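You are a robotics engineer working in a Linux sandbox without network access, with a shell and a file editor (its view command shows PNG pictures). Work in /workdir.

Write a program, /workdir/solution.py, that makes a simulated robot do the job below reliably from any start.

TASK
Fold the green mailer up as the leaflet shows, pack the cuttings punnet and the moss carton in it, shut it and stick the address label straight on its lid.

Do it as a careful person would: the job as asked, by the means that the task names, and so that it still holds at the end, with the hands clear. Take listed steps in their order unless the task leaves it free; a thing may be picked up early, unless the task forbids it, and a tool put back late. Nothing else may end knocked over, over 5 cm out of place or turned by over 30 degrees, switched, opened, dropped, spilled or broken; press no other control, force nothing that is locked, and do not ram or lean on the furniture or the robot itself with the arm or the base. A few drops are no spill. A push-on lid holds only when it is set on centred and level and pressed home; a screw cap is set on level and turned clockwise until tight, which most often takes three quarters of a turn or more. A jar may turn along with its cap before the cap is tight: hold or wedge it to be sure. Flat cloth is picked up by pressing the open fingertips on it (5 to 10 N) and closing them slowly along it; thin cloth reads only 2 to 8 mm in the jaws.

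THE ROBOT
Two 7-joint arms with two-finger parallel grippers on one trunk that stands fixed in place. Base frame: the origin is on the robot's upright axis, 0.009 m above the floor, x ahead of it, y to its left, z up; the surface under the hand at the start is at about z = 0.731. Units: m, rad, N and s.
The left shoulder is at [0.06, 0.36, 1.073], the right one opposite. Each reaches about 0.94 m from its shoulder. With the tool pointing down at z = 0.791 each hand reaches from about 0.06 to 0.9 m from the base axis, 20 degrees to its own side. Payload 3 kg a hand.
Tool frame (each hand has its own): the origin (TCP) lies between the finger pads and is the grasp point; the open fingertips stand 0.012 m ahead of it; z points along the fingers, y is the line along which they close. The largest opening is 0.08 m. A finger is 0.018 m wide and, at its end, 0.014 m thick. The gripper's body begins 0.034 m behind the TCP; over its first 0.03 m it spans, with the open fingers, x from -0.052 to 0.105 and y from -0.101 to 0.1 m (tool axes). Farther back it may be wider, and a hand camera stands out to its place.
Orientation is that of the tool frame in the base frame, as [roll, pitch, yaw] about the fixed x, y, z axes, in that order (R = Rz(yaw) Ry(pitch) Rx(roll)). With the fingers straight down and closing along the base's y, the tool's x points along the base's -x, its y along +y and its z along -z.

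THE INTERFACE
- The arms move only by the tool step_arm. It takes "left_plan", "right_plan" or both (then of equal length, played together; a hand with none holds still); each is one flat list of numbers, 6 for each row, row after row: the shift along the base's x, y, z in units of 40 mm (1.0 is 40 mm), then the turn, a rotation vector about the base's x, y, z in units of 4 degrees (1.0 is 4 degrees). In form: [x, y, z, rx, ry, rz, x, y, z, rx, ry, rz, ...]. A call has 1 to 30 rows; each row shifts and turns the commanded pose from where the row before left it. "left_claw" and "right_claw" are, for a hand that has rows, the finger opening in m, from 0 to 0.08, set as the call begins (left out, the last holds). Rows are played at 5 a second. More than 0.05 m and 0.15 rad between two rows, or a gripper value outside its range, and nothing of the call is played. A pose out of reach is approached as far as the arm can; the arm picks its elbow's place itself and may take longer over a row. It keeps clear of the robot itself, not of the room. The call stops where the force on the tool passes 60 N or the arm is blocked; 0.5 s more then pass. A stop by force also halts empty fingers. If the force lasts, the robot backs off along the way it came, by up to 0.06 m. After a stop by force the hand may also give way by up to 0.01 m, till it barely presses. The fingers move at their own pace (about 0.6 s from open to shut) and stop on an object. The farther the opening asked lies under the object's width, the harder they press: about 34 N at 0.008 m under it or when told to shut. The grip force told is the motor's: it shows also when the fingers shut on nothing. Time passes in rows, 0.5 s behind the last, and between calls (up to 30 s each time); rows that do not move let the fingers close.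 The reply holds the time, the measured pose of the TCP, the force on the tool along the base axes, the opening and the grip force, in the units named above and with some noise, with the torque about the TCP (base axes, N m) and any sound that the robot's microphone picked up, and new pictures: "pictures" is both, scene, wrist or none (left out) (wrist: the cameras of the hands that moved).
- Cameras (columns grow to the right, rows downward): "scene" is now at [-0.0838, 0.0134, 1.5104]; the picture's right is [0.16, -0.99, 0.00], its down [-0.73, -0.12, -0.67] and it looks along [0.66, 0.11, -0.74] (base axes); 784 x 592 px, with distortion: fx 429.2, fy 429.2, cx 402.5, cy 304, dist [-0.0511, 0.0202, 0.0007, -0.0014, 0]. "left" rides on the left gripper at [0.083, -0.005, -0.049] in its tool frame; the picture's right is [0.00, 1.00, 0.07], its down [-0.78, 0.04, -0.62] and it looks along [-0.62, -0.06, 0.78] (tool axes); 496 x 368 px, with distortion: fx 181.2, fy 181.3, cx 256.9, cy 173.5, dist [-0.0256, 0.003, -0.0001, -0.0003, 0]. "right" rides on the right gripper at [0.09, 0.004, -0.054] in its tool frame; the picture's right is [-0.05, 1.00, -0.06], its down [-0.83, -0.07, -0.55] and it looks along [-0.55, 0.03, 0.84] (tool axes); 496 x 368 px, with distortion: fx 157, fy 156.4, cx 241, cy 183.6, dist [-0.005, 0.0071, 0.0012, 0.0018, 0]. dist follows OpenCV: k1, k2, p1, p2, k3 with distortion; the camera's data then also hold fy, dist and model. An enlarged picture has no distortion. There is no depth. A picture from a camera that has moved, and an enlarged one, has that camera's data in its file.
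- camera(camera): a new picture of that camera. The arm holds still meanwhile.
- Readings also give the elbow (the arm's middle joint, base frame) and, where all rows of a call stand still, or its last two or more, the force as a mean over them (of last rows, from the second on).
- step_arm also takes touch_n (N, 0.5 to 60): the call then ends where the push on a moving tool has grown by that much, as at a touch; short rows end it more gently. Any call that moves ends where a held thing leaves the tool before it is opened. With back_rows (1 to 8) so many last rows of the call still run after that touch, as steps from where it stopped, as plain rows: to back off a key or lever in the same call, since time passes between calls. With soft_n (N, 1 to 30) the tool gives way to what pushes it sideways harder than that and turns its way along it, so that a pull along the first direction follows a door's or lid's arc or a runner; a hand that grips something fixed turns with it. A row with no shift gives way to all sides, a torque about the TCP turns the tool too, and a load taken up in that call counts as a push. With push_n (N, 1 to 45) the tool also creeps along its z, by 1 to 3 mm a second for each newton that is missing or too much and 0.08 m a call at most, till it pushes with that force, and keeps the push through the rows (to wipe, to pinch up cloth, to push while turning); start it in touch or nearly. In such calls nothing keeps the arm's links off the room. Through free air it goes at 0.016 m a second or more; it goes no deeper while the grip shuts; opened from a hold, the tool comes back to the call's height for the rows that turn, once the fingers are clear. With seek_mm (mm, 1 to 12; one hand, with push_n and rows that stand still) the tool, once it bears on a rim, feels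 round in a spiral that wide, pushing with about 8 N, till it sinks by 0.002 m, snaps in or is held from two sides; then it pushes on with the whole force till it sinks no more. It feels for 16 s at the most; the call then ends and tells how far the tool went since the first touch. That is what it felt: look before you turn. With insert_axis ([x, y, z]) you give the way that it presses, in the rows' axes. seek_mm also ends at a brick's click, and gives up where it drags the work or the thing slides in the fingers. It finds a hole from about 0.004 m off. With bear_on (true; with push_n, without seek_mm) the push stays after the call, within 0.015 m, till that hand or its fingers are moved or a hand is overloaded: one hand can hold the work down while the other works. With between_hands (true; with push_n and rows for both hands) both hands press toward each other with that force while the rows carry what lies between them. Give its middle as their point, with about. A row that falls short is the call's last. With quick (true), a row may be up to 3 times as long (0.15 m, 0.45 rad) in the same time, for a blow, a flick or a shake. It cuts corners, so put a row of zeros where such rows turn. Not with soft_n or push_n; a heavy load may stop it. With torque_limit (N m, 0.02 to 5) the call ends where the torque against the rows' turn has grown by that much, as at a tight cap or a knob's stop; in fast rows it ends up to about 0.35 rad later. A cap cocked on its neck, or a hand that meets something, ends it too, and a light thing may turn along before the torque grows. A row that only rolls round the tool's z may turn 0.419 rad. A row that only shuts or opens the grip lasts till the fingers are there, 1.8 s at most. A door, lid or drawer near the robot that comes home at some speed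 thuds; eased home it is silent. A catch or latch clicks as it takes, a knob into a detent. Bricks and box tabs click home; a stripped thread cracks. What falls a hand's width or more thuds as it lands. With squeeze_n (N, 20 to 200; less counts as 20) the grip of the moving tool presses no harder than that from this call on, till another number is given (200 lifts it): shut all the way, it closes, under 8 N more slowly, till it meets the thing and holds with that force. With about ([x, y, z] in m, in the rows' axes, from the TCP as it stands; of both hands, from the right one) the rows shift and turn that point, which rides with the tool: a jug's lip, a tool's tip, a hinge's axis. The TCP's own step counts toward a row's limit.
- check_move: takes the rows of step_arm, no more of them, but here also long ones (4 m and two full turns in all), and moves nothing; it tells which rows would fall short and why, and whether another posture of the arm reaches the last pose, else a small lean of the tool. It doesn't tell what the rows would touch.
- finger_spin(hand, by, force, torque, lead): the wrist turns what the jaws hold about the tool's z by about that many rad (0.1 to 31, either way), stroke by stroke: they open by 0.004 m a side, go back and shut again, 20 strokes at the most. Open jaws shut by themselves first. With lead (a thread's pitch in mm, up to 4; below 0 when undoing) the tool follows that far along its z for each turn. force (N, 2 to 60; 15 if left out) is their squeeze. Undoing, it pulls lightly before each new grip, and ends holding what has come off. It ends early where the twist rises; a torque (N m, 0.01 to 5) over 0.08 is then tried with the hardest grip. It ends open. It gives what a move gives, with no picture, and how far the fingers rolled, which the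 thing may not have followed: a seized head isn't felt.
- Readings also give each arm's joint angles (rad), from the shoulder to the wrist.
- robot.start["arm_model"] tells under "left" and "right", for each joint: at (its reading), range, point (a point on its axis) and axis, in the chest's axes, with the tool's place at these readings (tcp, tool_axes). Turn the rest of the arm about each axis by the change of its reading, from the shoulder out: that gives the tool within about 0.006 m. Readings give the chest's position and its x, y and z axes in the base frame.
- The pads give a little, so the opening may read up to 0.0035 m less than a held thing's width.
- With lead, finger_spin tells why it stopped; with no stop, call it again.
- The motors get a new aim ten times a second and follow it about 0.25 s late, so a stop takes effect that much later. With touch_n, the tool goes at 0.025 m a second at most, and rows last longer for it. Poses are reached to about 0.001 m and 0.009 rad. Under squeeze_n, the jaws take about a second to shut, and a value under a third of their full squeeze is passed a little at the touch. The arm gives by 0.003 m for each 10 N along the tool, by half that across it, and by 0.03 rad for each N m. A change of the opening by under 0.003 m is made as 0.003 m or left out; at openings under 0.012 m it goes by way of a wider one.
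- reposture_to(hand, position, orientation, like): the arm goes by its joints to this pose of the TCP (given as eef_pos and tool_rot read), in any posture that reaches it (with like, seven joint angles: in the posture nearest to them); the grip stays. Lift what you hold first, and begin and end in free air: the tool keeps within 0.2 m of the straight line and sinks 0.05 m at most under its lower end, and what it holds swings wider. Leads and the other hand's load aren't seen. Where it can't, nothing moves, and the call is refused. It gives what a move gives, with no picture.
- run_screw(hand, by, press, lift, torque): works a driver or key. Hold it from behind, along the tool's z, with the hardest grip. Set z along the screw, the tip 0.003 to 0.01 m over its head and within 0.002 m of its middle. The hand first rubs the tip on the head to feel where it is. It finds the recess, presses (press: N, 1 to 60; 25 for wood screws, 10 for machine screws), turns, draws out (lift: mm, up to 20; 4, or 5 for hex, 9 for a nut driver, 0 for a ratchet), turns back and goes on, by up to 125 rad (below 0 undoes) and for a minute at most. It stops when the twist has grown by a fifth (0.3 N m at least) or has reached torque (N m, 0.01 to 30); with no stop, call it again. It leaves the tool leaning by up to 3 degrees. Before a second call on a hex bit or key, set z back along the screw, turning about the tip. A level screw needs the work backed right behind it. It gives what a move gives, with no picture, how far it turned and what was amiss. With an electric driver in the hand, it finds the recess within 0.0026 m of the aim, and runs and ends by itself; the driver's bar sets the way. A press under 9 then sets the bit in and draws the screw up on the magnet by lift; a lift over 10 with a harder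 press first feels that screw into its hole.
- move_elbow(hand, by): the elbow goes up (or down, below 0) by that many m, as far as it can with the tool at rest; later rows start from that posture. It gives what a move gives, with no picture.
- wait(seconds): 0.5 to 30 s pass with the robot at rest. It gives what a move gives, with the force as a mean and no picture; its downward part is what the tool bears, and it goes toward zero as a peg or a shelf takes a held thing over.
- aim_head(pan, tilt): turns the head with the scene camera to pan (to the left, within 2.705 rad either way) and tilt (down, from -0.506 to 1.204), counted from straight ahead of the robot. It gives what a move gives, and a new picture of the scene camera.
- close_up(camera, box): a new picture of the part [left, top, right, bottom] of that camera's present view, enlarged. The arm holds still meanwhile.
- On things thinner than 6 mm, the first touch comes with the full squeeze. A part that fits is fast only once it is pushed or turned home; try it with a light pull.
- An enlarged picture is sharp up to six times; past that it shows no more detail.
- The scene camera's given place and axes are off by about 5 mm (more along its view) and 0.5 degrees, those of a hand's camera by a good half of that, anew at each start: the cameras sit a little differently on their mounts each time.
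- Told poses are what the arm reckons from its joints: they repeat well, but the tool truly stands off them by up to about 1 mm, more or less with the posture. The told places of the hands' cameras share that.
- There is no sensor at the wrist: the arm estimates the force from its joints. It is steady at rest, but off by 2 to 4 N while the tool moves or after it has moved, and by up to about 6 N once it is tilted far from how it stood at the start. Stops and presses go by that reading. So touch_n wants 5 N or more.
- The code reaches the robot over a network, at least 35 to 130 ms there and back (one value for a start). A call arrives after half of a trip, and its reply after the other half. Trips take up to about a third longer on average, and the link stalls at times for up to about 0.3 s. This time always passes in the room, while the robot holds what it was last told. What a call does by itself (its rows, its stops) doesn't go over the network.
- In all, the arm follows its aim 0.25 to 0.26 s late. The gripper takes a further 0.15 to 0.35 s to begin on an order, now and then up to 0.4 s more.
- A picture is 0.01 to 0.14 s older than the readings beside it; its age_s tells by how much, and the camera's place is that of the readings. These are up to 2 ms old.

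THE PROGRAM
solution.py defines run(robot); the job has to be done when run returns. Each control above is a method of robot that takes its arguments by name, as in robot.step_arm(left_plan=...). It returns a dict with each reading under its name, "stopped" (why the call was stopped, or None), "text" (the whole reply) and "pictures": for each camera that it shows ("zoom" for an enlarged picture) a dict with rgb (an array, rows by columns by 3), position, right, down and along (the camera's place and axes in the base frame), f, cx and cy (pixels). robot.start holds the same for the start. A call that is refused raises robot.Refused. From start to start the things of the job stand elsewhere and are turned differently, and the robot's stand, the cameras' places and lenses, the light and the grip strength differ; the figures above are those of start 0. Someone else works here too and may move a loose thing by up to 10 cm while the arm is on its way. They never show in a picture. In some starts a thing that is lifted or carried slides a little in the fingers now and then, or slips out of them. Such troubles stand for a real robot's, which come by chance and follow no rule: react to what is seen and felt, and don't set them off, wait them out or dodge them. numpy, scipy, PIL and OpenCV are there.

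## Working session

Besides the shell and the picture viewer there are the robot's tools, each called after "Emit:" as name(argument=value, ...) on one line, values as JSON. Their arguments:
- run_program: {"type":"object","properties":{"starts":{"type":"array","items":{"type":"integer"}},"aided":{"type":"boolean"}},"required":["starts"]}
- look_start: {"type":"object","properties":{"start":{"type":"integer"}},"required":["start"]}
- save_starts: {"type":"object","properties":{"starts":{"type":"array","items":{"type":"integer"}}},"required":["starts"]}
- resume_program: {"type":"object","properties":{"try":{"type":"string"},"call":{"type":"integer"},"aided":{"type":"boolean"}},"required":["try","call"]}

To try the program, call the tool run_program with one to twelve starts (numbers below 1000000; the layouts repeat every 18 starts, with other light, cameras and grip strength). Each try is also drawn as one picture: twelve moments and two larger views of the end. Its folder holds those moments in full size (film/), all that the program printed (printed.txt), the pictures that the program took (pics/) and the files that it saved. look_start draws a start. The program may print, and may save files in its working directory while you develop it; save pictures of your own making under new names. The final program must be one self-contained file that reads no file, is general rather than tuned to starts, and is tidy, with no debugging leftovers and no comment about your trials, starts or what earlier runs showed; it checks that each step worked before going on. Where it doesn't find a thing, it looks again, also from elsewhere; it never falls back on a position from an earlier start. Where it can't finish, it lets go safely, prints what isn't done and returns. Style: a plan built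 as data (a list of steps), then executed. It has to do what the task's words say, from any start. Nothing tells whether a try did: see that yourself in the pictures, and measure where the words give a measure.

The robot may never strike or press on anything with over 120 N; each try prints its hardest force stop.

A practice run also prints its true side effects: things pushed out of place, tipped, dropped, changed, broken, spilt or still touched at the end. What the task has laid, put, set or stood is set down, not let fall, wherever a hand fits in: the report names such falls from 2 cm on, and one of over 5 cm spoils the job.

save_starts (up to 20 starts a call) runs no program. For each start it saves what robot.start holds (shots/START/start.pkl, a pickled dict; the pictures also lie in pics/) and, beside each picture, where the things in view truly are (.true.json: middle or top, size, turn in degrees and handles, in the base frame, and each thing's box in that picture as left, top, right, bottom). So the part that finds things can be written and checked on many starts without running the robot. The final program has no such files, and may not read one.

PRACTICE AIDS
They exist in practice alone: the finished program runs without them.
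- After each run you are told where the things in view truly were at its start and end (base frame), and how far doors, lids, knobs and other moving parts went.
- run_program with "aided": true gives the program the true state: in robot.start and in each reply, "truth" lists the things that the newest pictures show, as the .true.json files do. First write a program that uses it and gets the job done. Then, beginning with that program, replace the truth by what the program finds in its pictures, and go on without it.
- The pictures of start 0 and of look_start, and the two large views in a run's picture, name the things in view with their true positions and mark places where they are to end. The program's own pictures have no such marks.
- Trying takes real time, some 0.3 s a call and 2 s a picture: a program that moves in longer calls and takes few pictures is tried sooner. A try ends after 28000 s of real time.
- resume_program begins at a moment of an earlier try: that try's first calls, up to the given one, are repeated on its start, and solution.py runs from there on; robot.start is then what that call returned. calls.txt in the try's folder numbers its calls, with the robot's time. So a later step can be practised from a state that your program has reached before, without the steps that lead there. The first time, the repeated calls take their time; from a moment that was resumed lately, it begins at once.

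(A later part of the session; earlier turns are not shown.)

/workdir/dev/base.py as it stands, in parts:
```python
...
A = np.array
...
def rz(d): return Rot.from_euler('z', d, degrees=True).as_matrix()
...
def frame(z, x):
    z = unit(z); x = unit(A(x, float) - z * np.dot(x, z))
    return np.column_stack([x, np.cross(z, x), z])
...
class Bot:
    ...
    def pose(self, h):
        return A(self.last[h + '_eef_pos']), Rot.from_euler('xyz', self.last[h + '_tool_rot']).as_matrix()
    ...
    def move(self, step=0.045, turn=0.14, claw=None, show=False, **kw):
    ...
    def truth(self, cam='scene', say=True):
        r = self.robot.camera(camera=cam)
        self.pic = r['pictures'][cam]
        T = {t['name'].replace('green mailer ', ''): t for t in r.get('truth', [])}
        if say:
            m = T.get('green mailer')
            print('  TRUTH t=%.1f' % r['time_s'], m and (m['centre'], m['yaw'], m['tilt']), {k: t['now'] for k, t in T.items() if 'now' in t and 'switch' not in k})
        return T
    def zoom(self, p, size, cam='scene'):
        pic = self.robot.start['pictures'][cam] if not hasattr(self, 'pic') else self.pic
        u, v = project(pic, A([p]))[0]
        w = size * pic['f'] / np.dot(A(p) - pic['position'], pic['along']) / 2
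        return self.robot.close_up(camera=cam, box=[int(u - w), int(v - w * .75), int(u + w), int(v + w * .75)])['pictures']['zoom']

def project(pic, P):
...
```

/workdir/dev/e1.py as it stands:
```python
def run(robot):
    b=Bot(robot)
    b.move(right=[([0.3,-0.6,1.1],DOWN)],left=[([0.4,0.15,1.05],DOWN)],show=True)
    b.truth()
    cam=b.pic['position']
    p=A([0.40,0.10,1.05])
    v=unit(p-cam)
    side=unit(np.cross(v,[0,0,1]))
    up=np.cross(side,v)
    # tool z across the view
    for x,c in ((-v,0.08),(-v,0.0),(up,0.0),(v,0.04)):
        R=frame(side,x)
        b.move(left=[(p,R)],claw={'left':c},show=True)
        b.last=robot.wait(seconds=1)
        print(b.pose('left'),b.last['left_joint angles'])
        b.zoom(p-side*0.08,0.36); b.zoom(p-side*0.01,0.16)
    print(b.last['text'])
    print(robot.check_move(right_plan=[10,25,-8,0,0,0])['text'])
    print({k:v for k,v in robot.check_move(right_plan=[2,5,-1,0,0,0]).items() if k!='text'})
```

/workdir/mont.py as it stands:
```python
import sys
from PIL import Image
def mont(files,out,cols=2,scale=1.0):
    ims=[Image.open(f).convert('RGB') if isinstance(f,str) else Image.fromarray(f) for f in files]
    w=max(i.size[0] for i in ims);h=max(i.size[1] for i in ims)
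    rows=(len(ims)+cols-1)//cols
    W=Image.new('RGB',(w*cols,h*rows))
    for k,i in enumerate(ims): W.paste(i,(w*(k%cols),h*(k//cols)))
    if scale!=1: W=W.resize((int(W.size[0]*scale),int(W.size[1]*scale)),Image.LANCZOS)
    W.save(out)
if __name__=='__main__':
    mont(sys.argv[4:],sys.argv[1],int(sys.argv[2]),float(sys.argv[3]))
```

```bash
cd /workdir && sed -i "s/% r\['time_s'\], m and/% self.last['time_s'], m and/" dev/base.py && cat dev/base.py dev/e1.py > solution.py; python3 --version; python3 -c "
import pkgutil; print([m.name for m in pkgutil.iter_modules() if 'site-packages' in str(m.module_finder)])"
```

```text
Python 3.13.15
['OpenGL', 'PIL', 'absl', 'etils', 'fsspec', 'glfw', 'importlib_resources', 'mujoco', 'numpy', 'scipy', 'typing_extensions', 'zipp']
```

Emit:
run_program(starts=[1], aided=true)

```text
start 1: the program ran to its end; ended at 21 s after 20 calls; force stops 0; side effects: none; picture: runs/004_start1/film.png
truly, at the start (base frame, m): green mailer middle [0.487, 0.145, 0.736], turned -99.0 degrees; cuttings punnet middle [0.497, -0.423, 0.746], turned -39.0 degrees; green mailer inside top [0.491, 0.144, 0.738], turned -99.0 degrees; moss carton middle [0.371, -0.183, 0.743], turned 68.0 degrees; address label middle [0.491, -0.254, 0.81], turned -81.0 degrees; label feeder middle [0.536, -0.247, 0.772], turned -81.0 degrees; mailer leaflet middle [0.689, -0.357, 0.876], turned -103.0 degrees; light switch rocker middle [0.873, 0.11, 1.188], turned to 7.0 degrees (shut -7.0, open 7.0); green mailer right inner wall middle [0.457, -0.042, 0.736], turned to -0.0 degrees (shut 90.0, open 0.0); green mailer back wall middle [0.57, 0.131, 0.736], turned to -0.0 degrees (shut 90.0, open 0.0); green mailer left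 back ear middle [0.585, 0.238, 0.736], turned to 0.0 degrees (shut 90.0, open 0.0); green mailer lid middle [0.65, 0.118, 0.736], turned to -0.0 degrees (shut 90.0, open 0.0); green mailer left lid wing middle [0.666, 0.217, 0.736], turned to 0.0 degrees (shut 90.0, open 0.0); green mailer right wall top middle [0.463, -0.008, 0.736], turned to -0.0 degrees (shut 90.0, open 0.0); clear pane middle [0.295, -0.527, 0.793], turned -138.0 degrees; green mailer left outer wall middle [0.507, 0.263, 0.736], turned to -0.0 degrees (shut 90.0, open 0.0)
truly, at the end (base frame, m): green mailer middle [0.487, 0.145, 0.736], turned -99.0 degrees; cuttings punnet middle [0.497, -0.423, 0.746], turned -39.0 degrees; green mailer inside top [0.491, 0.144, 0.738], turned -99.0 degrees; moss carton middle [0.371, -0.183, 0.743], turned 68.0 degrees; address label middle [0.491, -0.254, 0.81], turned -81.0 degrees; clear pane middle [0.323, -0.558, 0.793], turned -138.0 degrees; clear pane middle [0.349, -0.586, 0.793], turned -138.0 degrees; clear pane middle [0.295, -0.527, 0.793], turned -138.0 degrees; clear pane middle [0.374, -0.614, 0.793], turned -138.0 degrees; green mailer right front ear middle [0.39, 0.052, 0.736], turned to -0.0 degrees (shut 90.0, open 0.0); green mailer front wall middle [0.406, 0.158, 0.736], turned to -0.0 degrees (shut 90.0, open 0.0); green mailer right outer wall middle [0.468, 0.026, 0.736], turned to -0.0 degrees (shut 90.0, open 0.0); green mailer right wall top middle [0.463, -0.008, 0.736], turned to -0.0 degrees (shut 90.0, open 0.0); green mailer right inner wall middle [0.457, -0.042, 0.736], turned to -0.0 degrees (shut 90.0, open 0.0); green mailer left front ear middle [0.424, 0.264, 0.736], turned to -0.0 degrees (shut 90.0, open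 0.0); green mailer right back ear middle [0.551, 0.025, 0.736], turned to 0.0 degrees (shut 90.0, open 0.0)
truly, parts that move: light switch rocker turns from -7 (shut) to 7 (open) degrees: 7 at the start, 7 to 7 on the way, 7 at the end; green mailer right inner wall turns from 90 (shut) to 0 (open) degrees: -0 at the start, -0 to -0 on the way, -0 at the end; green mailer back wall turns from 90 (shut) to 0 (open) degrees: -0 at the start, -0 to -0 on the way, -0 at the end; green mailer left back ear turns from 90 (shut) to 0 (open) degrees: 0 at the start, 0 to 0 on the way, 0 at the end; green mailer lid turns from 90 (shut) to 0 (open) degrees: -0 at the start, -0 to -0 on the way, -0 at the end; green mailer left lid wing turns from 90 (shut) to 0 (open) degrees: 0 at the start, 0 to 0 on the way, 0 at the end; green mailer right wall top turns from 90 (shut) to 0 (open) degrees: -0 at the start, -0 to -0 on the way, -0 at the end; green mailer left outer wall turns from 90 (shut) to 0 (open) degrees: -0 at the start, -0 to -0 on the way, -0 at the end
'foot_top_z': [0.735, 0.757]}, {'name': 'green mailer inside', 'top': [0.491, 0.144, 0.738], 'size': [0.132, 0.076], 'yaw': -99.0}, {'name': 'moss carton', 'centre': [0.371, -0.183, 0.743], 'size': [0.102, 0.041, 0.017], 'yaw': 68.0, 'tilt': 0, 'foot_top_z': [0.735, 0.752]}, {'name': 'address label', 'centre': [0.491, -0.254, 0.81], 'size': [0.052, 0.076, 0.0], 'yaw': -81.0, 'tilt': 0, 'foot_top_z': [0.809, 0.811]}, {'name': 'clear pane', 'centre': [0.323, -0.558, 0.793], 'size': [0.112, 0.003, 0.103], 'yaw': -138.0, 'tilt': 2, 'foot_top_z': [0.741, 0.844]}, {'name': 'clear pane', 'centre': [0.349, -0.586, 0.793], 'size': [0.112, 0.003, 0.103], 'yaw': -138.0, 'tilt': 2, 'foot_top_z': [0.741, 0.844]}, {'name': 'clear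 pane', 'centre': [0.295, -0.527, 0.793], 'size': [0.112, 0.003, 0.103], 'yaw': -138.0, 'tilt': 2, 'foot_top_z': [0.741, 0.844]}, {'name': 'clear pane', 'centre': [0.374, -0.614, 0.793], 'size': [0.112, 0.003, 0.103], 'yaw': -138.0, 'tilt': 2, 'foot_top_z': [0.741, 0.844]}, {'name': 'green mailer right front ear', 'centre': [0.39, 0.052, 0.736], 'handles': [[0.391, 0.034, 0.736]], 'moves': 'turns', 'axis': [-0.99, 0.16, 0.0], 'pivot': [0.391, 0.074, 0.736], 'now': -0.0, 'shut_open': [90.0, 0.0]}, {'name': 'green mailer front wall', 'centre': [0.406, 0.158, 0.736], 'moves': 'turns', 'axis': [0.16, 0.99, 0.0], 'pivot': [0.437, 0.153, 0.736], 'now': -0.0, 'shut_open': [90.0, 0.0]}, {'name': 'green mailer right outer wall', 'centre': [0.468, 0.026, 0.736], 'moves': 'turns', 'axis': [-0.99, 0.16, 0.0], 'pivot': [0.473, 0.057, 0.736], 'now': -0.0, 'shut_open': [90.0, 0.0]}, {'name': 'green mailer right wall top', 'centre': [0.463, -0.008, 0.736], 'moves': 'turns', 'axis': [-0.99, 0.16, 0.0], 'pivot': [0.463, -0.005, 0.736], 'now': -0.0, 'shut_open': [90.0, 0.0]}, {'name': 'green mailer right inner wall', 'centre': [0.457, -0.042, 0.736], 'handles': [[0.453, -0.065, 0.736]], 'moves': 'turns', 'axis': [-0.99, 0.16, 0.0], 'pivot': [0.462, -0.011, 0.736], 'now': -0.0, 'shut_open': [90.0, 0.0]}, {'name': 'green mailer left front ear', 'centre': [0.424, 0.264, 0.736], 'handles': [[0.431, 0.28, 0.736]], 'moves': 'turns', 'axis': [0.99, -0.16, 0.0], 'pivot': [0.418, 0.242, 0.736], 'now': -0.0, 'shut_open': [90.0, 0.0]}, {'name': 'green mailer right back ear', 'centre': [0.551, 0.025, 0.736], 'handles': [[0.544, 0.009, 0.736]], 'moves': 'turns', 'axis': [-0.99, 0.16, 0.0], 'pivot': [0.556, 0.047, 0.736], 'now': 0.0, 'shut_open': [90.0, 0.0]}], 'pictures': {}}
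```

```bash
cd /workdir && cut -c1-420 runs/004_start1/printed.txt | grep -v "^ *\[" | head -50; python3 -c "import mujoco; print(mujoco.__version__)"; P=runs/004_start1/pics; ls $P/*zoom.png; python3 mont.py /tmp/a.png 3 0.75 $P/*zoom.png
```

```text
  t=2.4 left [0.4002 0.1507 1.0492] err [ 0.2  0.7 -0.8] [-0.1 -0.2 -0. ] F [ 1.3 -1.4 -1.1] open 0.0801 0.0
  t=2.4 right [ 0.3005 -0.6001  1.1   ] err [ 0.5 -0.1  0. ] [ 0.3 -0.1 -0. ] F [1.1 0.8 1. ] open 0.0801 0.1
  TRUTH t=2.4 ([0.487, 0.145, 0.736], -99.0, 0) {'front wall': -0.0, 'right front ear': -0.0, 'left front ear': -0.0, 'right outer wall': -0.0, 'left outer wall': -0.0, 'right wall top': -0.0}
  t=5.8 left [0.4004 0.1004 1.0495] err [ 0.4  0.4 -0.5] [ 0.1  0.1 -0. ] F [-3.7  1.7  1.1] open 0.0801 0.1
(array([0.4004, 0.1006, 1.0495]), array([[-0.72352082, -0.65388231,  0.22125901],
  t=9.1 left [0.4001 0.1005 1.05  ] err [0.1 0.5 0. ] [ 0.2  0.  -0.1] F [-3.1  1.4  1. ] open 0.0 27.4
(array([0.4001, 0.1005, 1.05  ]), array([[-0.72352082, -0.65388231,  0.22125901],
  t=14.0 left [0.3997 0.1009 1.0501] err [-0.3  0.9  0.1] [-0.3 -0.  -0.2] F [-2.2  3.   0.2] open 0.0 27.4
(array([0.3996, 0.1012, 1.0501]), array([[ 0.6503397 , -0.72705279,  0.22011934],
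  t=19.3 left [0.3999 0.1009 1.0501] err [-0.1  0.9  0.1] [-0.1  0.3  0. ] F [-2.8  1.   0. ] open 0.0399 0.0
(array([0.4   , 0.1011, 1.0502]), array([[ 0.72182343,  0.65427766,  0.22559183],
time_s: 20.9
left_eef_pos: [0.4, 0.1011, 1.0502]
left_tool_rot: [1.567, 0.737, 0.225]
left_force: [-3.0, 1.3, -0.3]
left_mean force: [-2.96, 1.31, -0.27]
left_moment: [0.03, 0.13, 0.11]
left_opening: 0.0399
left_grasp_force: 0.1
left_joint angles: [1.763, -1.602, -1.379, 2.69, 1.977, -0.113, 2.063]
left_elbow: [0.2001, 0.6551, 1.079]
right_eef_pos: [0.3005, -0.6001, 1.1002]
right_tool_rot: [3.142, 0.0, -3.142]
right_force: [-0.4, -1.3, 0.1]
right_mean force: [-0.39, -1.26, 0.12]
right_moment: [0.05, 0.01, 0.09]
right_opening: 0.0801
right_grasp_force: 0.0
right_joint angles: [-0.29, -0.754, -0.424, 2.618, -0.3, 1.246, -0.508]
right_elbow: [-0.1041, -0.346, 1.3551]
chest position: [0.0001, -0.0, 1.073]
chest axes: [[1.0, 0.0, 0.0], [0.0, 1.0, 0.0], [0.0, 0.0, 1.0]]
head pan, tilt: [-0.161, 0.929]
right hand would fall short: row 1 (row 1: the arm would meet the other arm; short by 0.342 m and 0.0 rad; no clear posture reaches the last pose from here)
{'stopped': None, 'every row is in reach': '', 'truth': [{'name': 'green mailer', 'centre': [0.487, 0.145, 0.736], 'size': [0.176, 0.103, 0.003], 'yaw': -99.0, 'tilt': 0, 'foot_top_z': [0.735, 0.738]}, {'name': 'cuttings punnet', 'centre': [0.497, -0.423, 0.746], 'size': [0.115, 0.046, 0.022], 'yaw': -39.0, 'tilt': 0, 'foot_top_z': [0.735, 0.757]}, {'name': 'green mailer inside', 'top': [0.491, 0.144, 0.738], 'size':
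3.10.0
runs/004_start1/pics/005_zoom.png
runs/004_start1/pics/006_zoom.png
runs/004_start1/pics/010_zoom.png
runs/004_start1/pics/011_zoom.png
runs/004_start1/pics/015_zoom.png
runs/004_start1/pics/016_zoom.png
runs/004_start1/pics/020_zoom.png
runs/004_start1/pics/021_zoom.png
```

View /tmp/a.png

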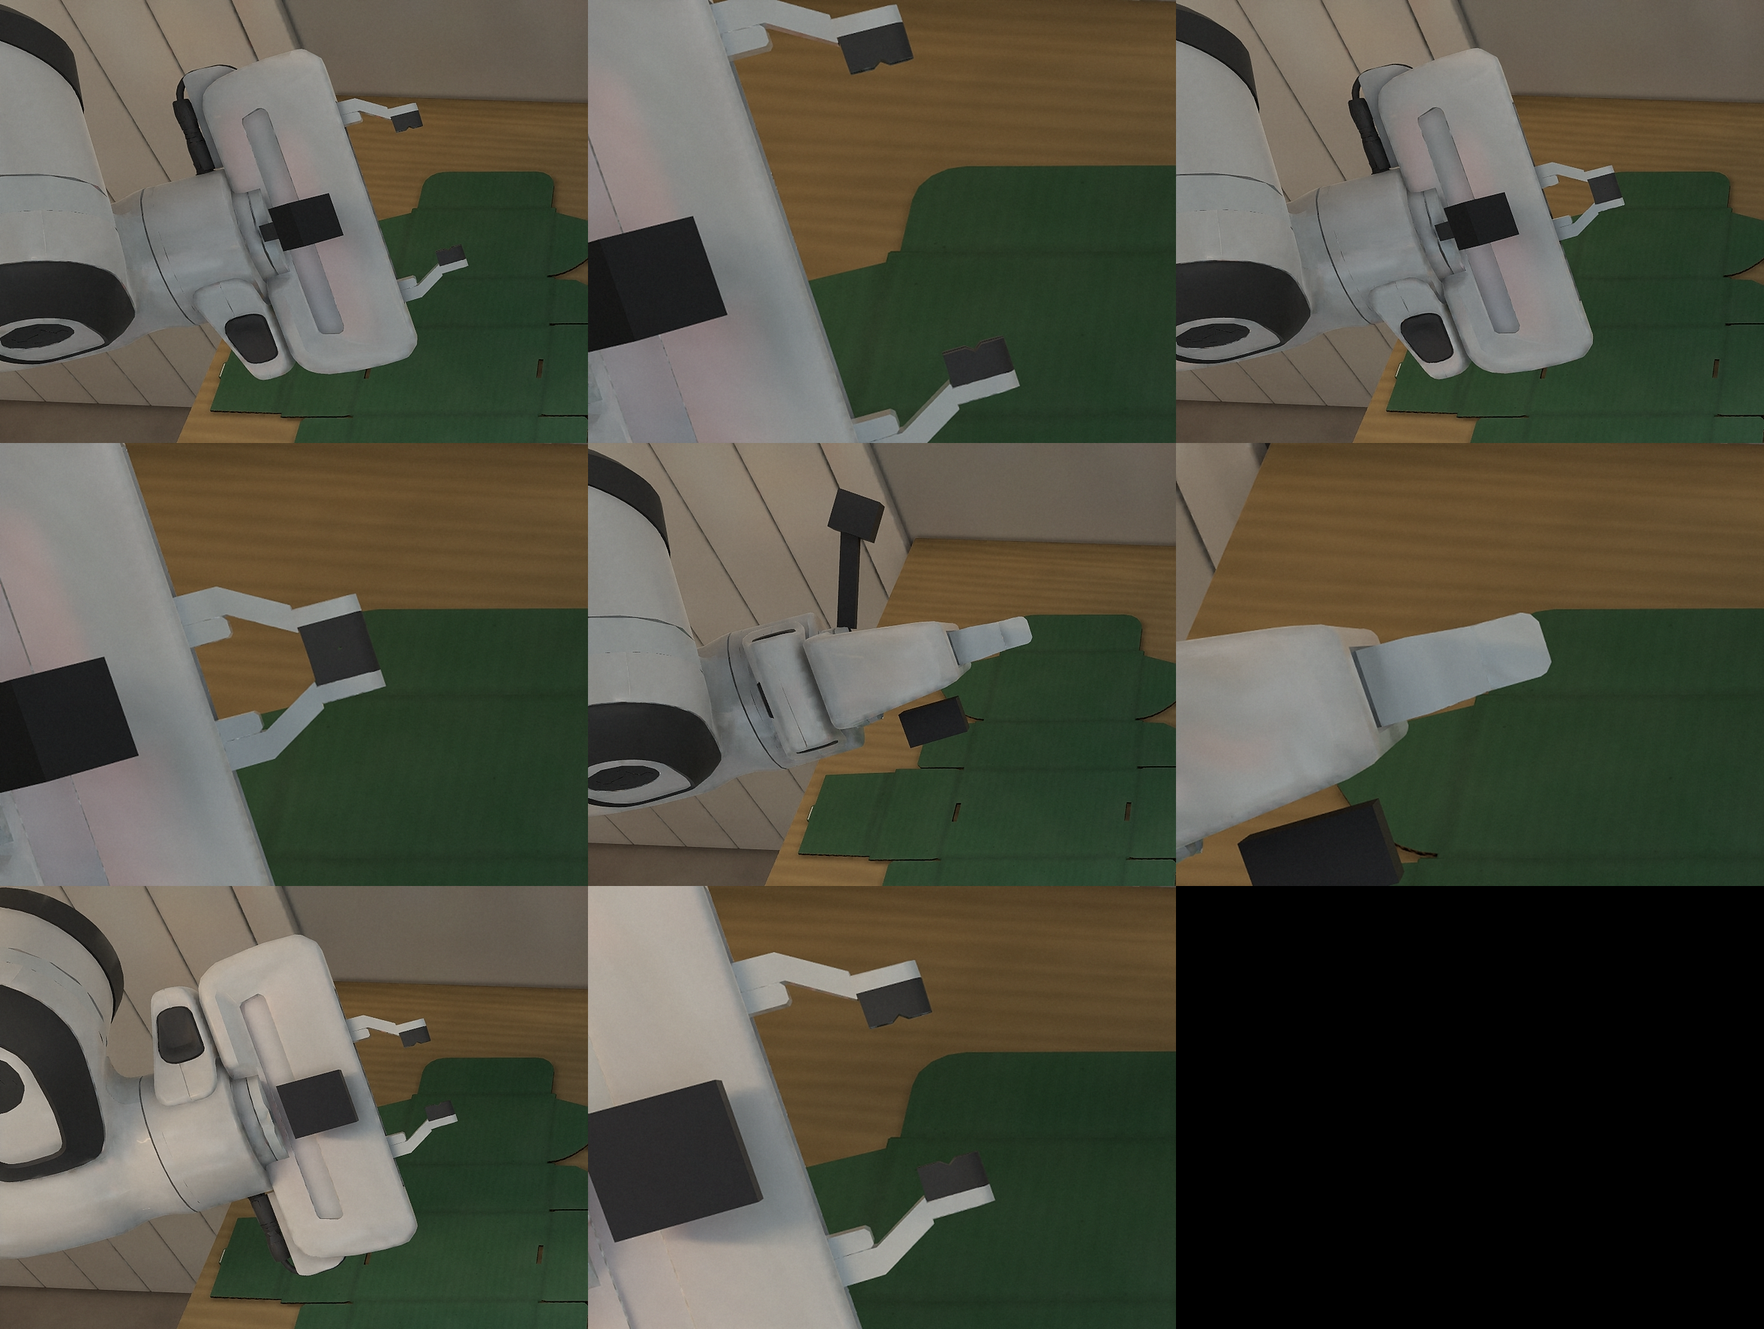

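```bash
cd /workdir && cat > dev/util.py <<'E'
import sys, json, pickle, glob, numpy as np, cv2
sys.path.insert(0,'/workdir'); sys.path.insert(0,'/workdir/dev')
from PIL import Image
from mont import mont
def load(f):
    f=f.replace('.png','').replace('.json','')
    d=json.load(open(f+'.json'))
    d={k:(np.array(v) if isinstance(v,list) else v) for k,v in d.items()}
    d['rgb']=np.array(Image.open(f+'.png').convert('RGB'))
    return d
def truth0(s):
    seen={}
    for c in ['scene','left','right']:
        for t in json.load(open(f'/workdir/shots/{s}/pics/000_{c}.true.json'))['things']: seen[t['name']]=t
    return seen
E
python3 - <<'E'
import sys; sys.path.insert(0,'/workdir/dev')
from util import *
from base import *
pic=load('/workdir/runs/002_start1/pics/007_zoom')
print({k:v for k,v in pic.items() if k!='rgb'})
def rect(pic,c,yaw,z,xs,ys):
    X,Y=np.meshgrid(xs,ys)
    P=np.stack([X,Y,0*X],-1)@rz(yaw).T+[c[0],c[1],z]
    uv=project(pic,P).astype(np.float32)
    return cv2.remap(pic['rgb'],uv[...,0],uv[...,1],cv2.INTER_CUBIC)
from scipy.optimize import minimize
xs=np.arange(-240,240.1,0.5)/1000; ys=np.arange(290,-130.1,-0.5)/1000
def mask(im):
    im=im.astype(float); return np.clip((im[...,1]-im[...,0])/40+0.5,0,1)
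def cost(p):
    m=mask(rect(pic,A([.487,.145])+rz(-99)[:2,0]*p[0]/1000,-99+p[1],.738,xs,ys))[:760]; return ((m-m[:,::-1])**2).sum()
r=minimize(cost,[0.1,0.1],method='Nelder-Mead',options=dict(initial_simplex=[[0,0],[2,0],[0,.5]]));print(r.x)
xs=np.arange(-240,30.1,0.25)/1000; ys=np.arange(290,-130.1,-0.25)/1000
im=rect(pic,A([.487,.145])+rz(-99)[:2,0]*r.x[0]/1000,-99+r.x[1],.738,xs,ys)
im=np.clip(im*1.9,0,255).astype(np.uint8)
for x in range(-240,31,20):
    u=(x+240)*4; cv2.line(im,(u,0),(u,im.shape[0]),(255,255,255),1); cv2.putText(im,str(x),(u+2,14),0,.45,(0,0,0),1)
for y in range(-120,291,20):
    v=(290-y)*4; cv2.line(im,(0,v),(im.shape[1],v),(255,255,255),1); cv2.putText(im,str(y),(2,v-2),0,.45,(0,0,0),1)
Image.fromarray(im).save('/tmp/a.png')
# top views
ims=[]
for s in range(18):
    T=truth0(s); pic=load(f'/workdir/shots/{s}/pics/000_scene'); z=T['green mailer']['foot_top_z'][0]
    im=rect(pic,[0,0],-90,z,np.arange(-.8,.6,.003),np.arange(1.05,.15,-.003))
    for y in (-.36,.36): cv2.circle(im,(int((-y+.8)/.003),int((1.05-.06)/.003)),int(.78/.003),(255,0,0),1)
    cv2.putText(im,str(s),(5,20),0,.7,(255,255,0),2)
    ims.append(im)
mont(ims,'/tmp/b.png',4)
E
```

```text
{'position': array([-0.089 , -0.0121,  1.5031]), 'right': array([-0.1591, -0.9873,  0.    ]), 'down': array([-0.7905,  0.1274, -0.599 ]), 'along': array([ 0.5914, -0.0953, -0.8007]), 'f': 1375.1, 'cx': 761.2, 'cy': 338.2, 'age_s': 0.045}
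[-4.96034717  0.25139585]
```

View /tmp/a.png

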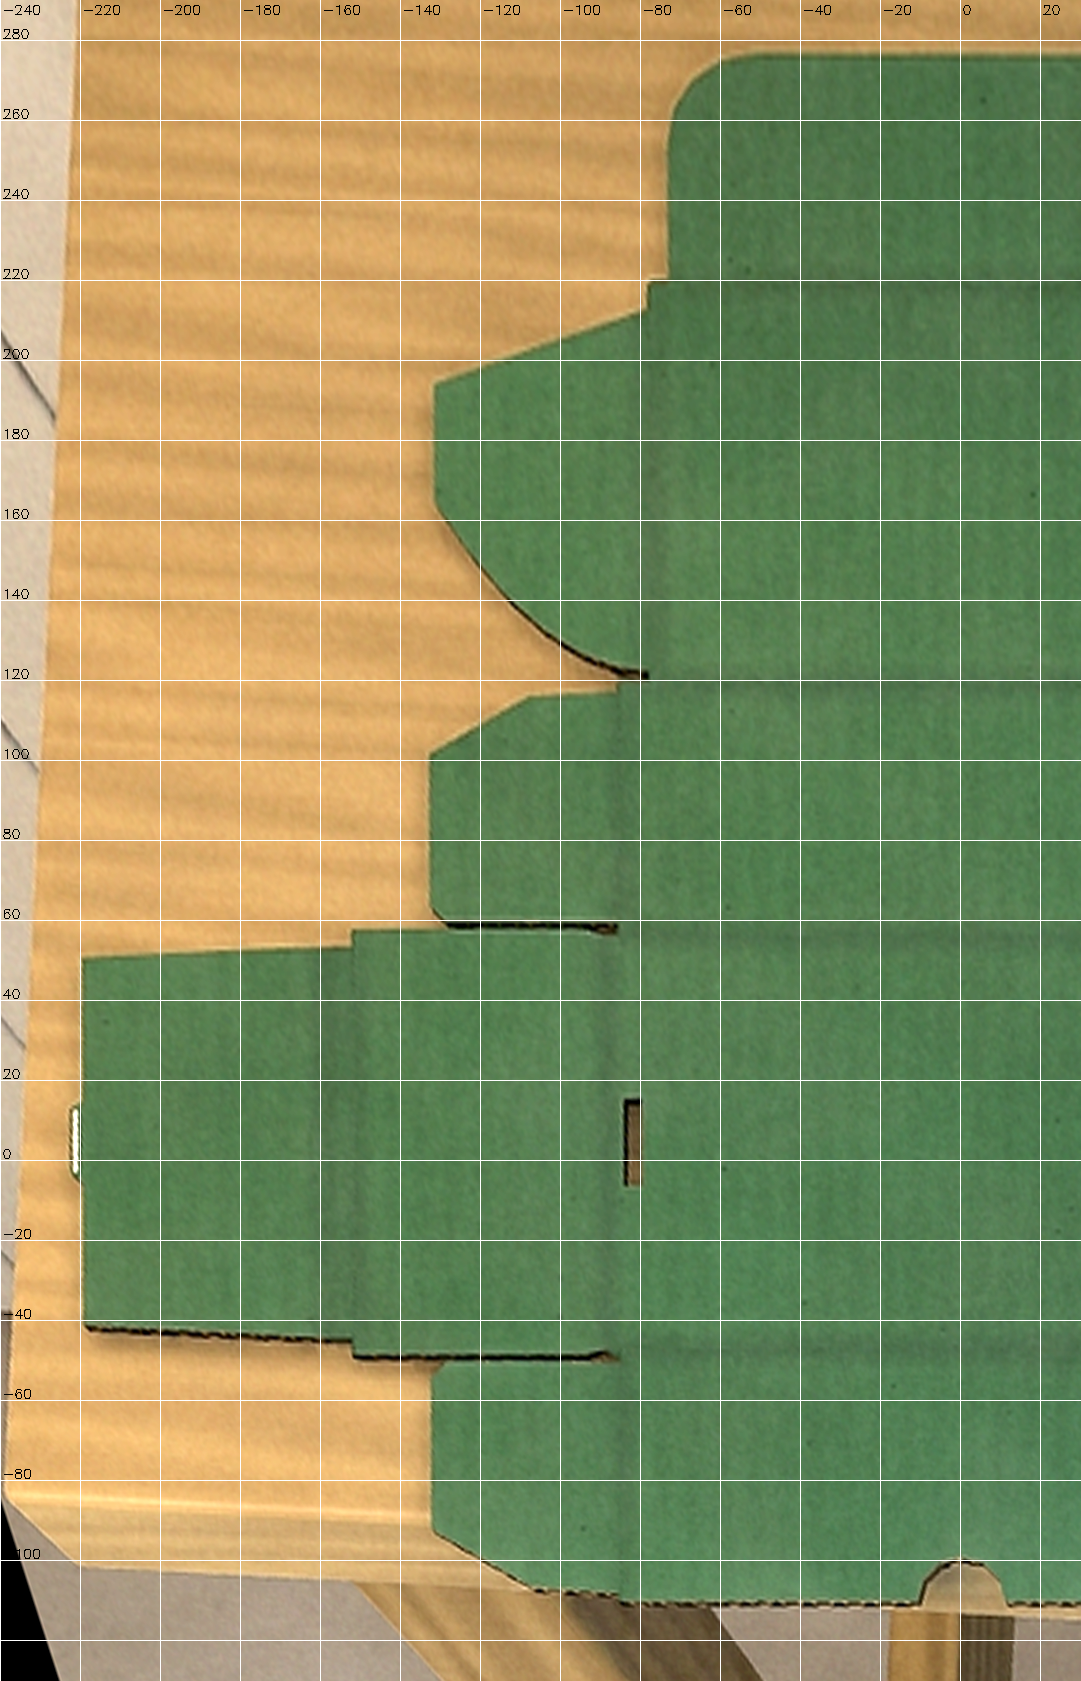

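View /tmp/b.png

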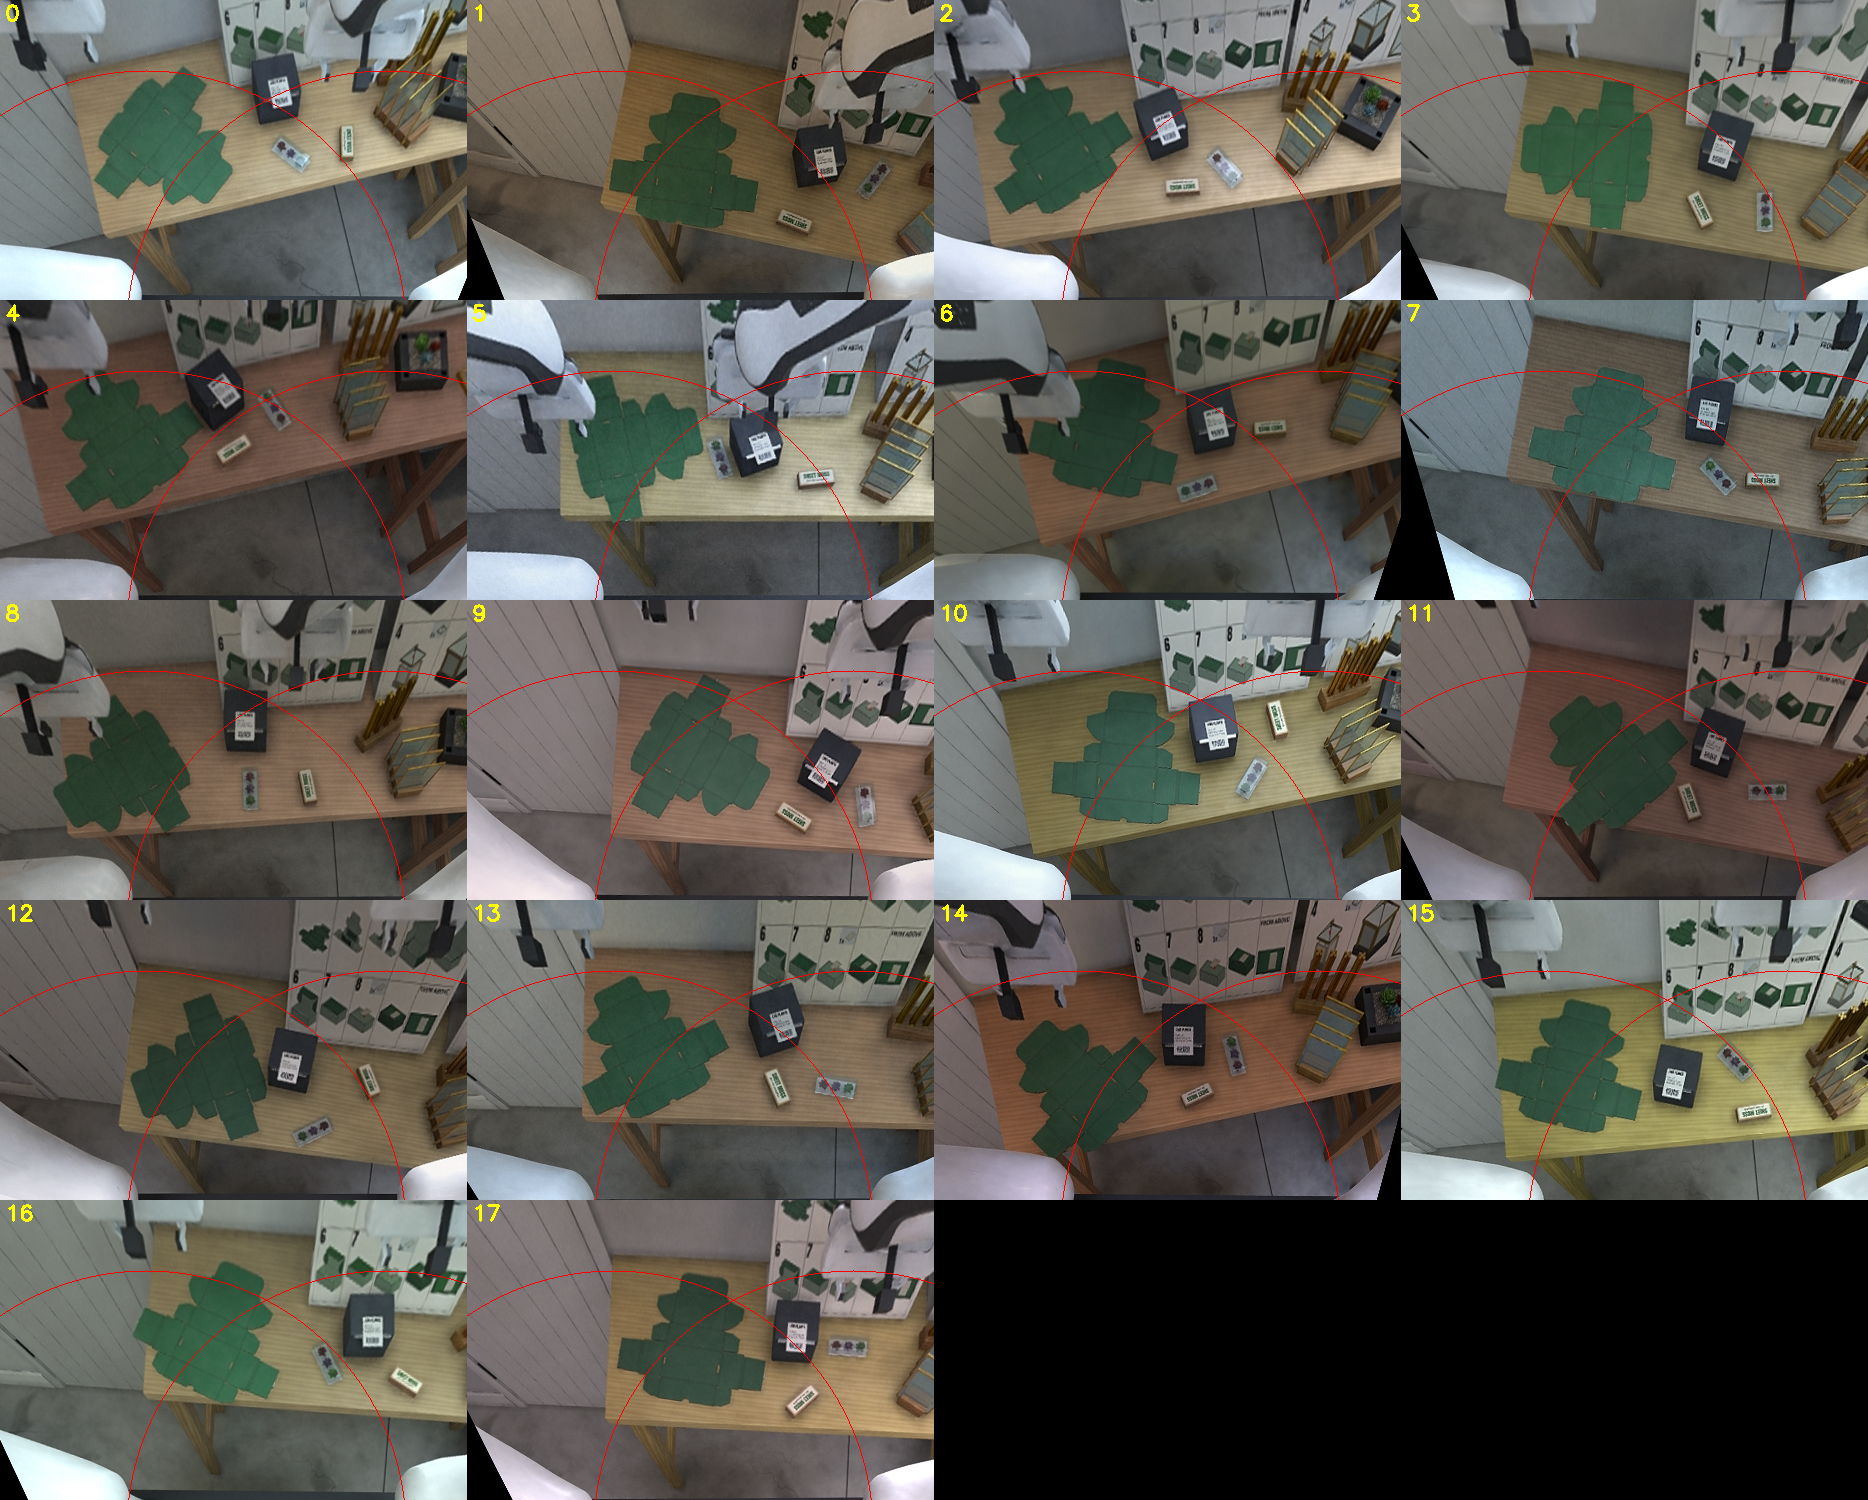

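```bash
cd /workdir && cat > dev/e2.py <<'E'
O=A([0.4875,0.1445,0.735]); RB=rz(-99.3)
def B(x,y,z): return O+RB@A([x,y,z])/1000
def tip(x,y,z,cam=(0,-1,0),zax=(0,0,-1)):
    R=RB@frame(zax,cam)
    return (B(x,y,z)-0.012*R[:,2],R)
def loc(b,h):
    p,R=b.pose(h); return (RB.T@(p+0.012*R[:,2]-O)*1000).round(1)
def arc(hx,L,y,angs,inter=1.2,zoff=0.5,half=13):
    out=[]
    for a in angs:
        c,s=np.cos(np.radians(a)),np.sin(np.radians(a))
        r=L-inter
        out.append(tip(hx-r*c-1.5*s-half,y,zoff+r*s-(a/90)*3))
    return out
def run(robot):
    b=Bot(robot)
    b.move(right=[tip(70,0,200,(1,0,0)),tip(70,0,15,(1,0,0))],left=[tip(-155,80,200),tip(-155,80,12)],claw={'left':0,'right':0},show=True)
    b.move(right=[tip(70,0,-5,(1,0,0))],touch_n=6,step=0.002,show=True); print(loc(b,'right'))
    b.move(left=[tip(-155,80,-8)],touch_n=6,step=0.002,show=True); print(loc(b,'left'))
    for z in (2,1,0,-1,-2,-1,0,1,2):
        b.move(left=[tip(-155,80,z)]*3); print(z,loc(b,'left'),b.last.get('left_mean force'))
    for z in (3,2,1,0,-1,-1,-1):
        b.move(right=[tip(70,0,z,(1,0,0))]*3); print(z,loc(b,'right'),b.last.get('right_mean force'))
    for x in (-150,-147,-146,-145,-144,-143):
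        b.move(left=[tip(x,80,0.7)]*3); print(x,loc(b,'left'),RB.T@b.last.get('left_mean force'),RB.T@b.last.get('right_mean force',b.last['right_force']))
    b.truth()
    b.move(left=arc(-84.5,47.5,80,range(0,31,5),2),show=True); b.truth()
    b.move(left=arc(-84.5,47.5,80,range(35,91,5),2),show=True); b.truth()
    b.move(left=[tip(-160,80,45)],show=True); b.truth()
    b.last=robot.wait(seconds=10); b.truth()
    b.last=robot.wait(seconds=30); b.truth()
    b.move(left=[tip(-240,0,45),tip(-240,0,0.7)]+arc(-158,60.7,0,range(0,31,5),2),show=True); b.truth()
    b.move(left=arc(-158,60.7,0,range(35,91,5),2),show=True); b.truth()
    b.move(left=[tip(-250,0,55)],show=True); b.truth()
    b.last=robot.wait(seconds=10); b.truth()
    b.move(left=[tip(-250,0,255)]);b.zoom(B(-130,20,0),0.35)
E
cat dev/base.py dev/e2.py > solution.py
```

```text
(no output)
```

Emit:
run_program(starts=[1], aided=true)

```text
start 1: the program ran to its end; ended at 103 s after 46 calls; force stops 1, the hardest at 60 N; side effects: pk box is still touched; picture: runs/005_start1/film.png
truly, at the start (base frame, m): green mailer middle [0.487, 0.145, 0.736], turned -99.0 degrees; cuttings punnet middle [0.497, -0.423, 0.746], turned -39.0 degrees; green mailer inside top [0.491, 0.144, 0.738], turned -99.0 degrees; moss carton middle [0.371, -0.183, 0.743], turned 68.0 degrees; address label middle [0.491, -0.254, 0.81], turned -81.0 degrees; label feeder middle [0.536, -0.247, 0.772], turned -81.0 degrees; mailer leaflet middle [0.689, -0.357, 0.876], turned -103.0 degrees; light switch rocker middle [0.873, 0.11, 1.188], turned to 7.0 degrees (shut -7.0, open 7.0); green mailer right inner wall middle [0.457, -0.042, 0.736], turned to -0.0 degrees (shut 90.0, open 0.0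); green mailer back wall middle [0.57, 0.131, 0.736], turned to -0.0 degrees (shut 90.0, open 0.0); green mailer left back ear middle [0.585, 0.238, 0.736], turned to 0.0 degrees (shut 90.0, open 0.0); green mailer lid middle [0.65, 0.118, 0.736], turned to -0.0 degrees (shut 90.0, open 0.0); green mailer left lid wing middle [0.666, 0.217, 0.736], turned to 0.0 degrees (shut 90.0, open 0.0); green mailer right wall top middle [0.463, -0.008, 0.736], turned to -0.0 degrees (shut 90.0, open 0.0); clear pane middle [0.295, -0.527, 0.793], turned -138.0 degrees; green mailer left outer wall middle [0.507, 0.263, 0.736], turned to -0.0 degrees (shut 90.0, open 0.0)
truly, at the end (base frame, m): green mailer middle [0.488, 0.109, 0.736], turned -98.0 degrees; cuttings punnet middle [0.497, -0.423, 0.746], turned -39.0 degrees; green mailer inside top [0.492, 0.109, 0.738], turned -98.0 degrees; moss carton middle [0.371, -0.183, 0.743], turned 68.0 degrees; address label middle [0.491, -0.254, 0.81], turned -81.0 degrees; green mailer front wall middle [0.406, 0.121, 0.736], turned to 0.1 degrees (shut 90.0, open 0.0); green mailer right outer wall middle [0.471, -0.009, 0.736], turned to 0.3 degrees (shut 90.0, open 0.0); green mailer back wall middle [0.57, 0.097, 0.736], turned to -0.0 degrees (shut 90.0, open 0.0); green mailer right front ear middle [0.392, 0.015, 0.736], turned to 0.5 degrees (shut 90.0, open 0.0); green mailer right back ear middle [0.553, -0.009, 0.736], turned to 0.3 degrees (shut 90.0, open 0.0); green mailer right wall top middle [0.466, -0.044, 0.737], turned to 0.1 degrees (shut 90.0, open 0.0); green mailer right inner wall middle [0.461, -0.078, 0.737], turned to 0.0 degrees (shut 90.0, open 0.0); green mailer left outer wall middle [0.505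, 0.228, 0.736], turned to 0.4 degrees (shut 90.0, open 0.0); green mailer left front ear middle [0.423, 0.227, 0.736], turned to 0.1 degrees (shut 90.0, open 0.0); green mailer left back ear middle [0.583, 0.198, 0.752], turned to 44.3 degrees (shut 90.0, open 0.0); green mailer lid middle [0.651, 0.086, 0.736], turned to 0.0 degrees (shut 90.0, open 0.0)
truly, parts that move: light switch rocker turns from -7 (shut) to 7 (open) degrees: 7 at the start, 7 to 7 on the way, 7 at the end; green mailer right inner wall turns from 90 (shut) to 0 (open) degrees: -0 at the start, -0 to -0 on the way, 0 at the end; green mailer back wall turns from 90 (shut) to 0 (open) degrees: -0 at the start, -0 to -0 on the way, -0 at the end; green mailer left back ear turns from 90 (shut) to 0 (open) degrees: 0 at the start, 0 to 91.2 on the way, 44.3 at the end; green mailer lid turns from 90 (shut) to 0 (open) degrees: -0 at the start, -0 to -0 on the way, 0 at the end; green mailer left lid wing turns from 90 (shut) to 0 (open) degrees: 0 at the start, 0 to 0 on the way, 0 at the end; green mailer right wall top turns from 90 (shut) to 0 (open) degrees: -0 at the start, -0 to 0.1 on the way, 0.1 at the end; green mailer left outer wall turns from 90 (shut) to 0 (open) degrees: -0 at the start, -0 to 0.4 on the way, 0.4 at the end
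{'right outer wall': 0.0, 'left back ear': 44.6, 'right wall top': -0.0, 'right front ear': 0.0, 'right back ear': 0.0, 'left wall top': -0.0, 'left inner wall': -0.0, 'left outer wall': 0.0, 'front wall': 0.0, 'back wall': -0.0, 'left lid wing': 0.0}
  TRUTH t=83.3 ([0.489, 0.145, 0.736], -100.0, 0) {'right outer wall': 0.0, 'left back ear': 44.5, 'right wall top': -0.0, 'right front ear': 0.0, 'right back ear': 0.0, 'left wall top': -0.0, 'left inner wall': -0.0, 'left outer wall': 0.0, 'front wall': 0.0, 'back wall': -0.0, 'left lid wing': 0.0}
  t=86.3 left [0.5239 0.3678 0.7777] err [0.4 3.6 1.8] [ 0.2 -0.3  0.4] F [1.5 7.3 2.5] open 0.0 27.4
  TRUTH t=86.3 ([0.488, 0.142, 0.736], -100.0, 0) {'left inner wall': 13.7, 'right outer wall': 0.0, 'left wall top': 12.8, 'right wall top': -0.0, 'right front ear': 0.0, 'right back ear': 0.0, 'front wall': 0.0, 'back wall': 0.0, 'left outer wall': -0.0, 'right inner wall': -0.0, 'left front ear': 0.0}
  stopped: stopped in row 10 (left hand): the force on the tool passed its limit at 60 N (the readings are from after the stop); the commanded pose is now the measured one
  t=89.0 left [0.5184 0.3336 0.8009] err [0. 0. 0.] [0. 0. 0.] F [ 1.  -1.3 -0.8] open 0.0 0.1
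  TEXT ['stops so far: 1, the hardest at 60 N', 'stopped in row 10 (left hand): the force on the tool passed its limit at 60 N (the readings are from after the stop); the commanded pose is now the measured one']
  TRUTH t=89.0 ([0.487, 0.108, 0.736], -98.0, 0) {'left inner wall': 23.8, 'front wall': 0.1, 'right outer wall': 0.3, 'left wall top': 1.0, 'back wall': -0.0, 'right front ear': 0.5, 'right back ear': 0.3, 'right wall top': 0.1, 'left outer wall': 0.4, 'right inner wall': 0.0, 'left front ear': 0.1}
  t=90.1 left [0.5289 0.3915 0.8024] err [1.  0.3 0.4] [-0.3  0.3 -0.1] F [-0.4 -2.4  0.7] open 0.0 0.0
  TEXT ['stops so far: 1, the hardest at 60 N']
  TRUTH t=90.1 ([0.487, 0.109, 0.736], -98.0, 0) {'front wall': 0.1, 'right outer wall': 0.3, 'back wall': -0.0, 'right front ear': 0.5, 'left inner wall': 23.8, 'right back ear': 0.3, 'right wall top': 0.1, 'left wall top': 1.0, 'right inner wall': 0.0, 'left outer wall': 0.4, 'left back ear': 44.3}
  TRUTH t=100.9 ([0.487, 0.109, 0.736], -98.0, 0) {'front wall': 0.1, 'right outer wall': 0.3, 'back wall': -0.0, 'right front ear': 0.5, 'left inner wall': 23.8, 'right back ear': 0.3, 'right wall top': 0.1, 'left wall top': 1.0, 'right inner wall': 0.0, 'left outer wall': 0.4, 'left back ear': 44.3}
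```

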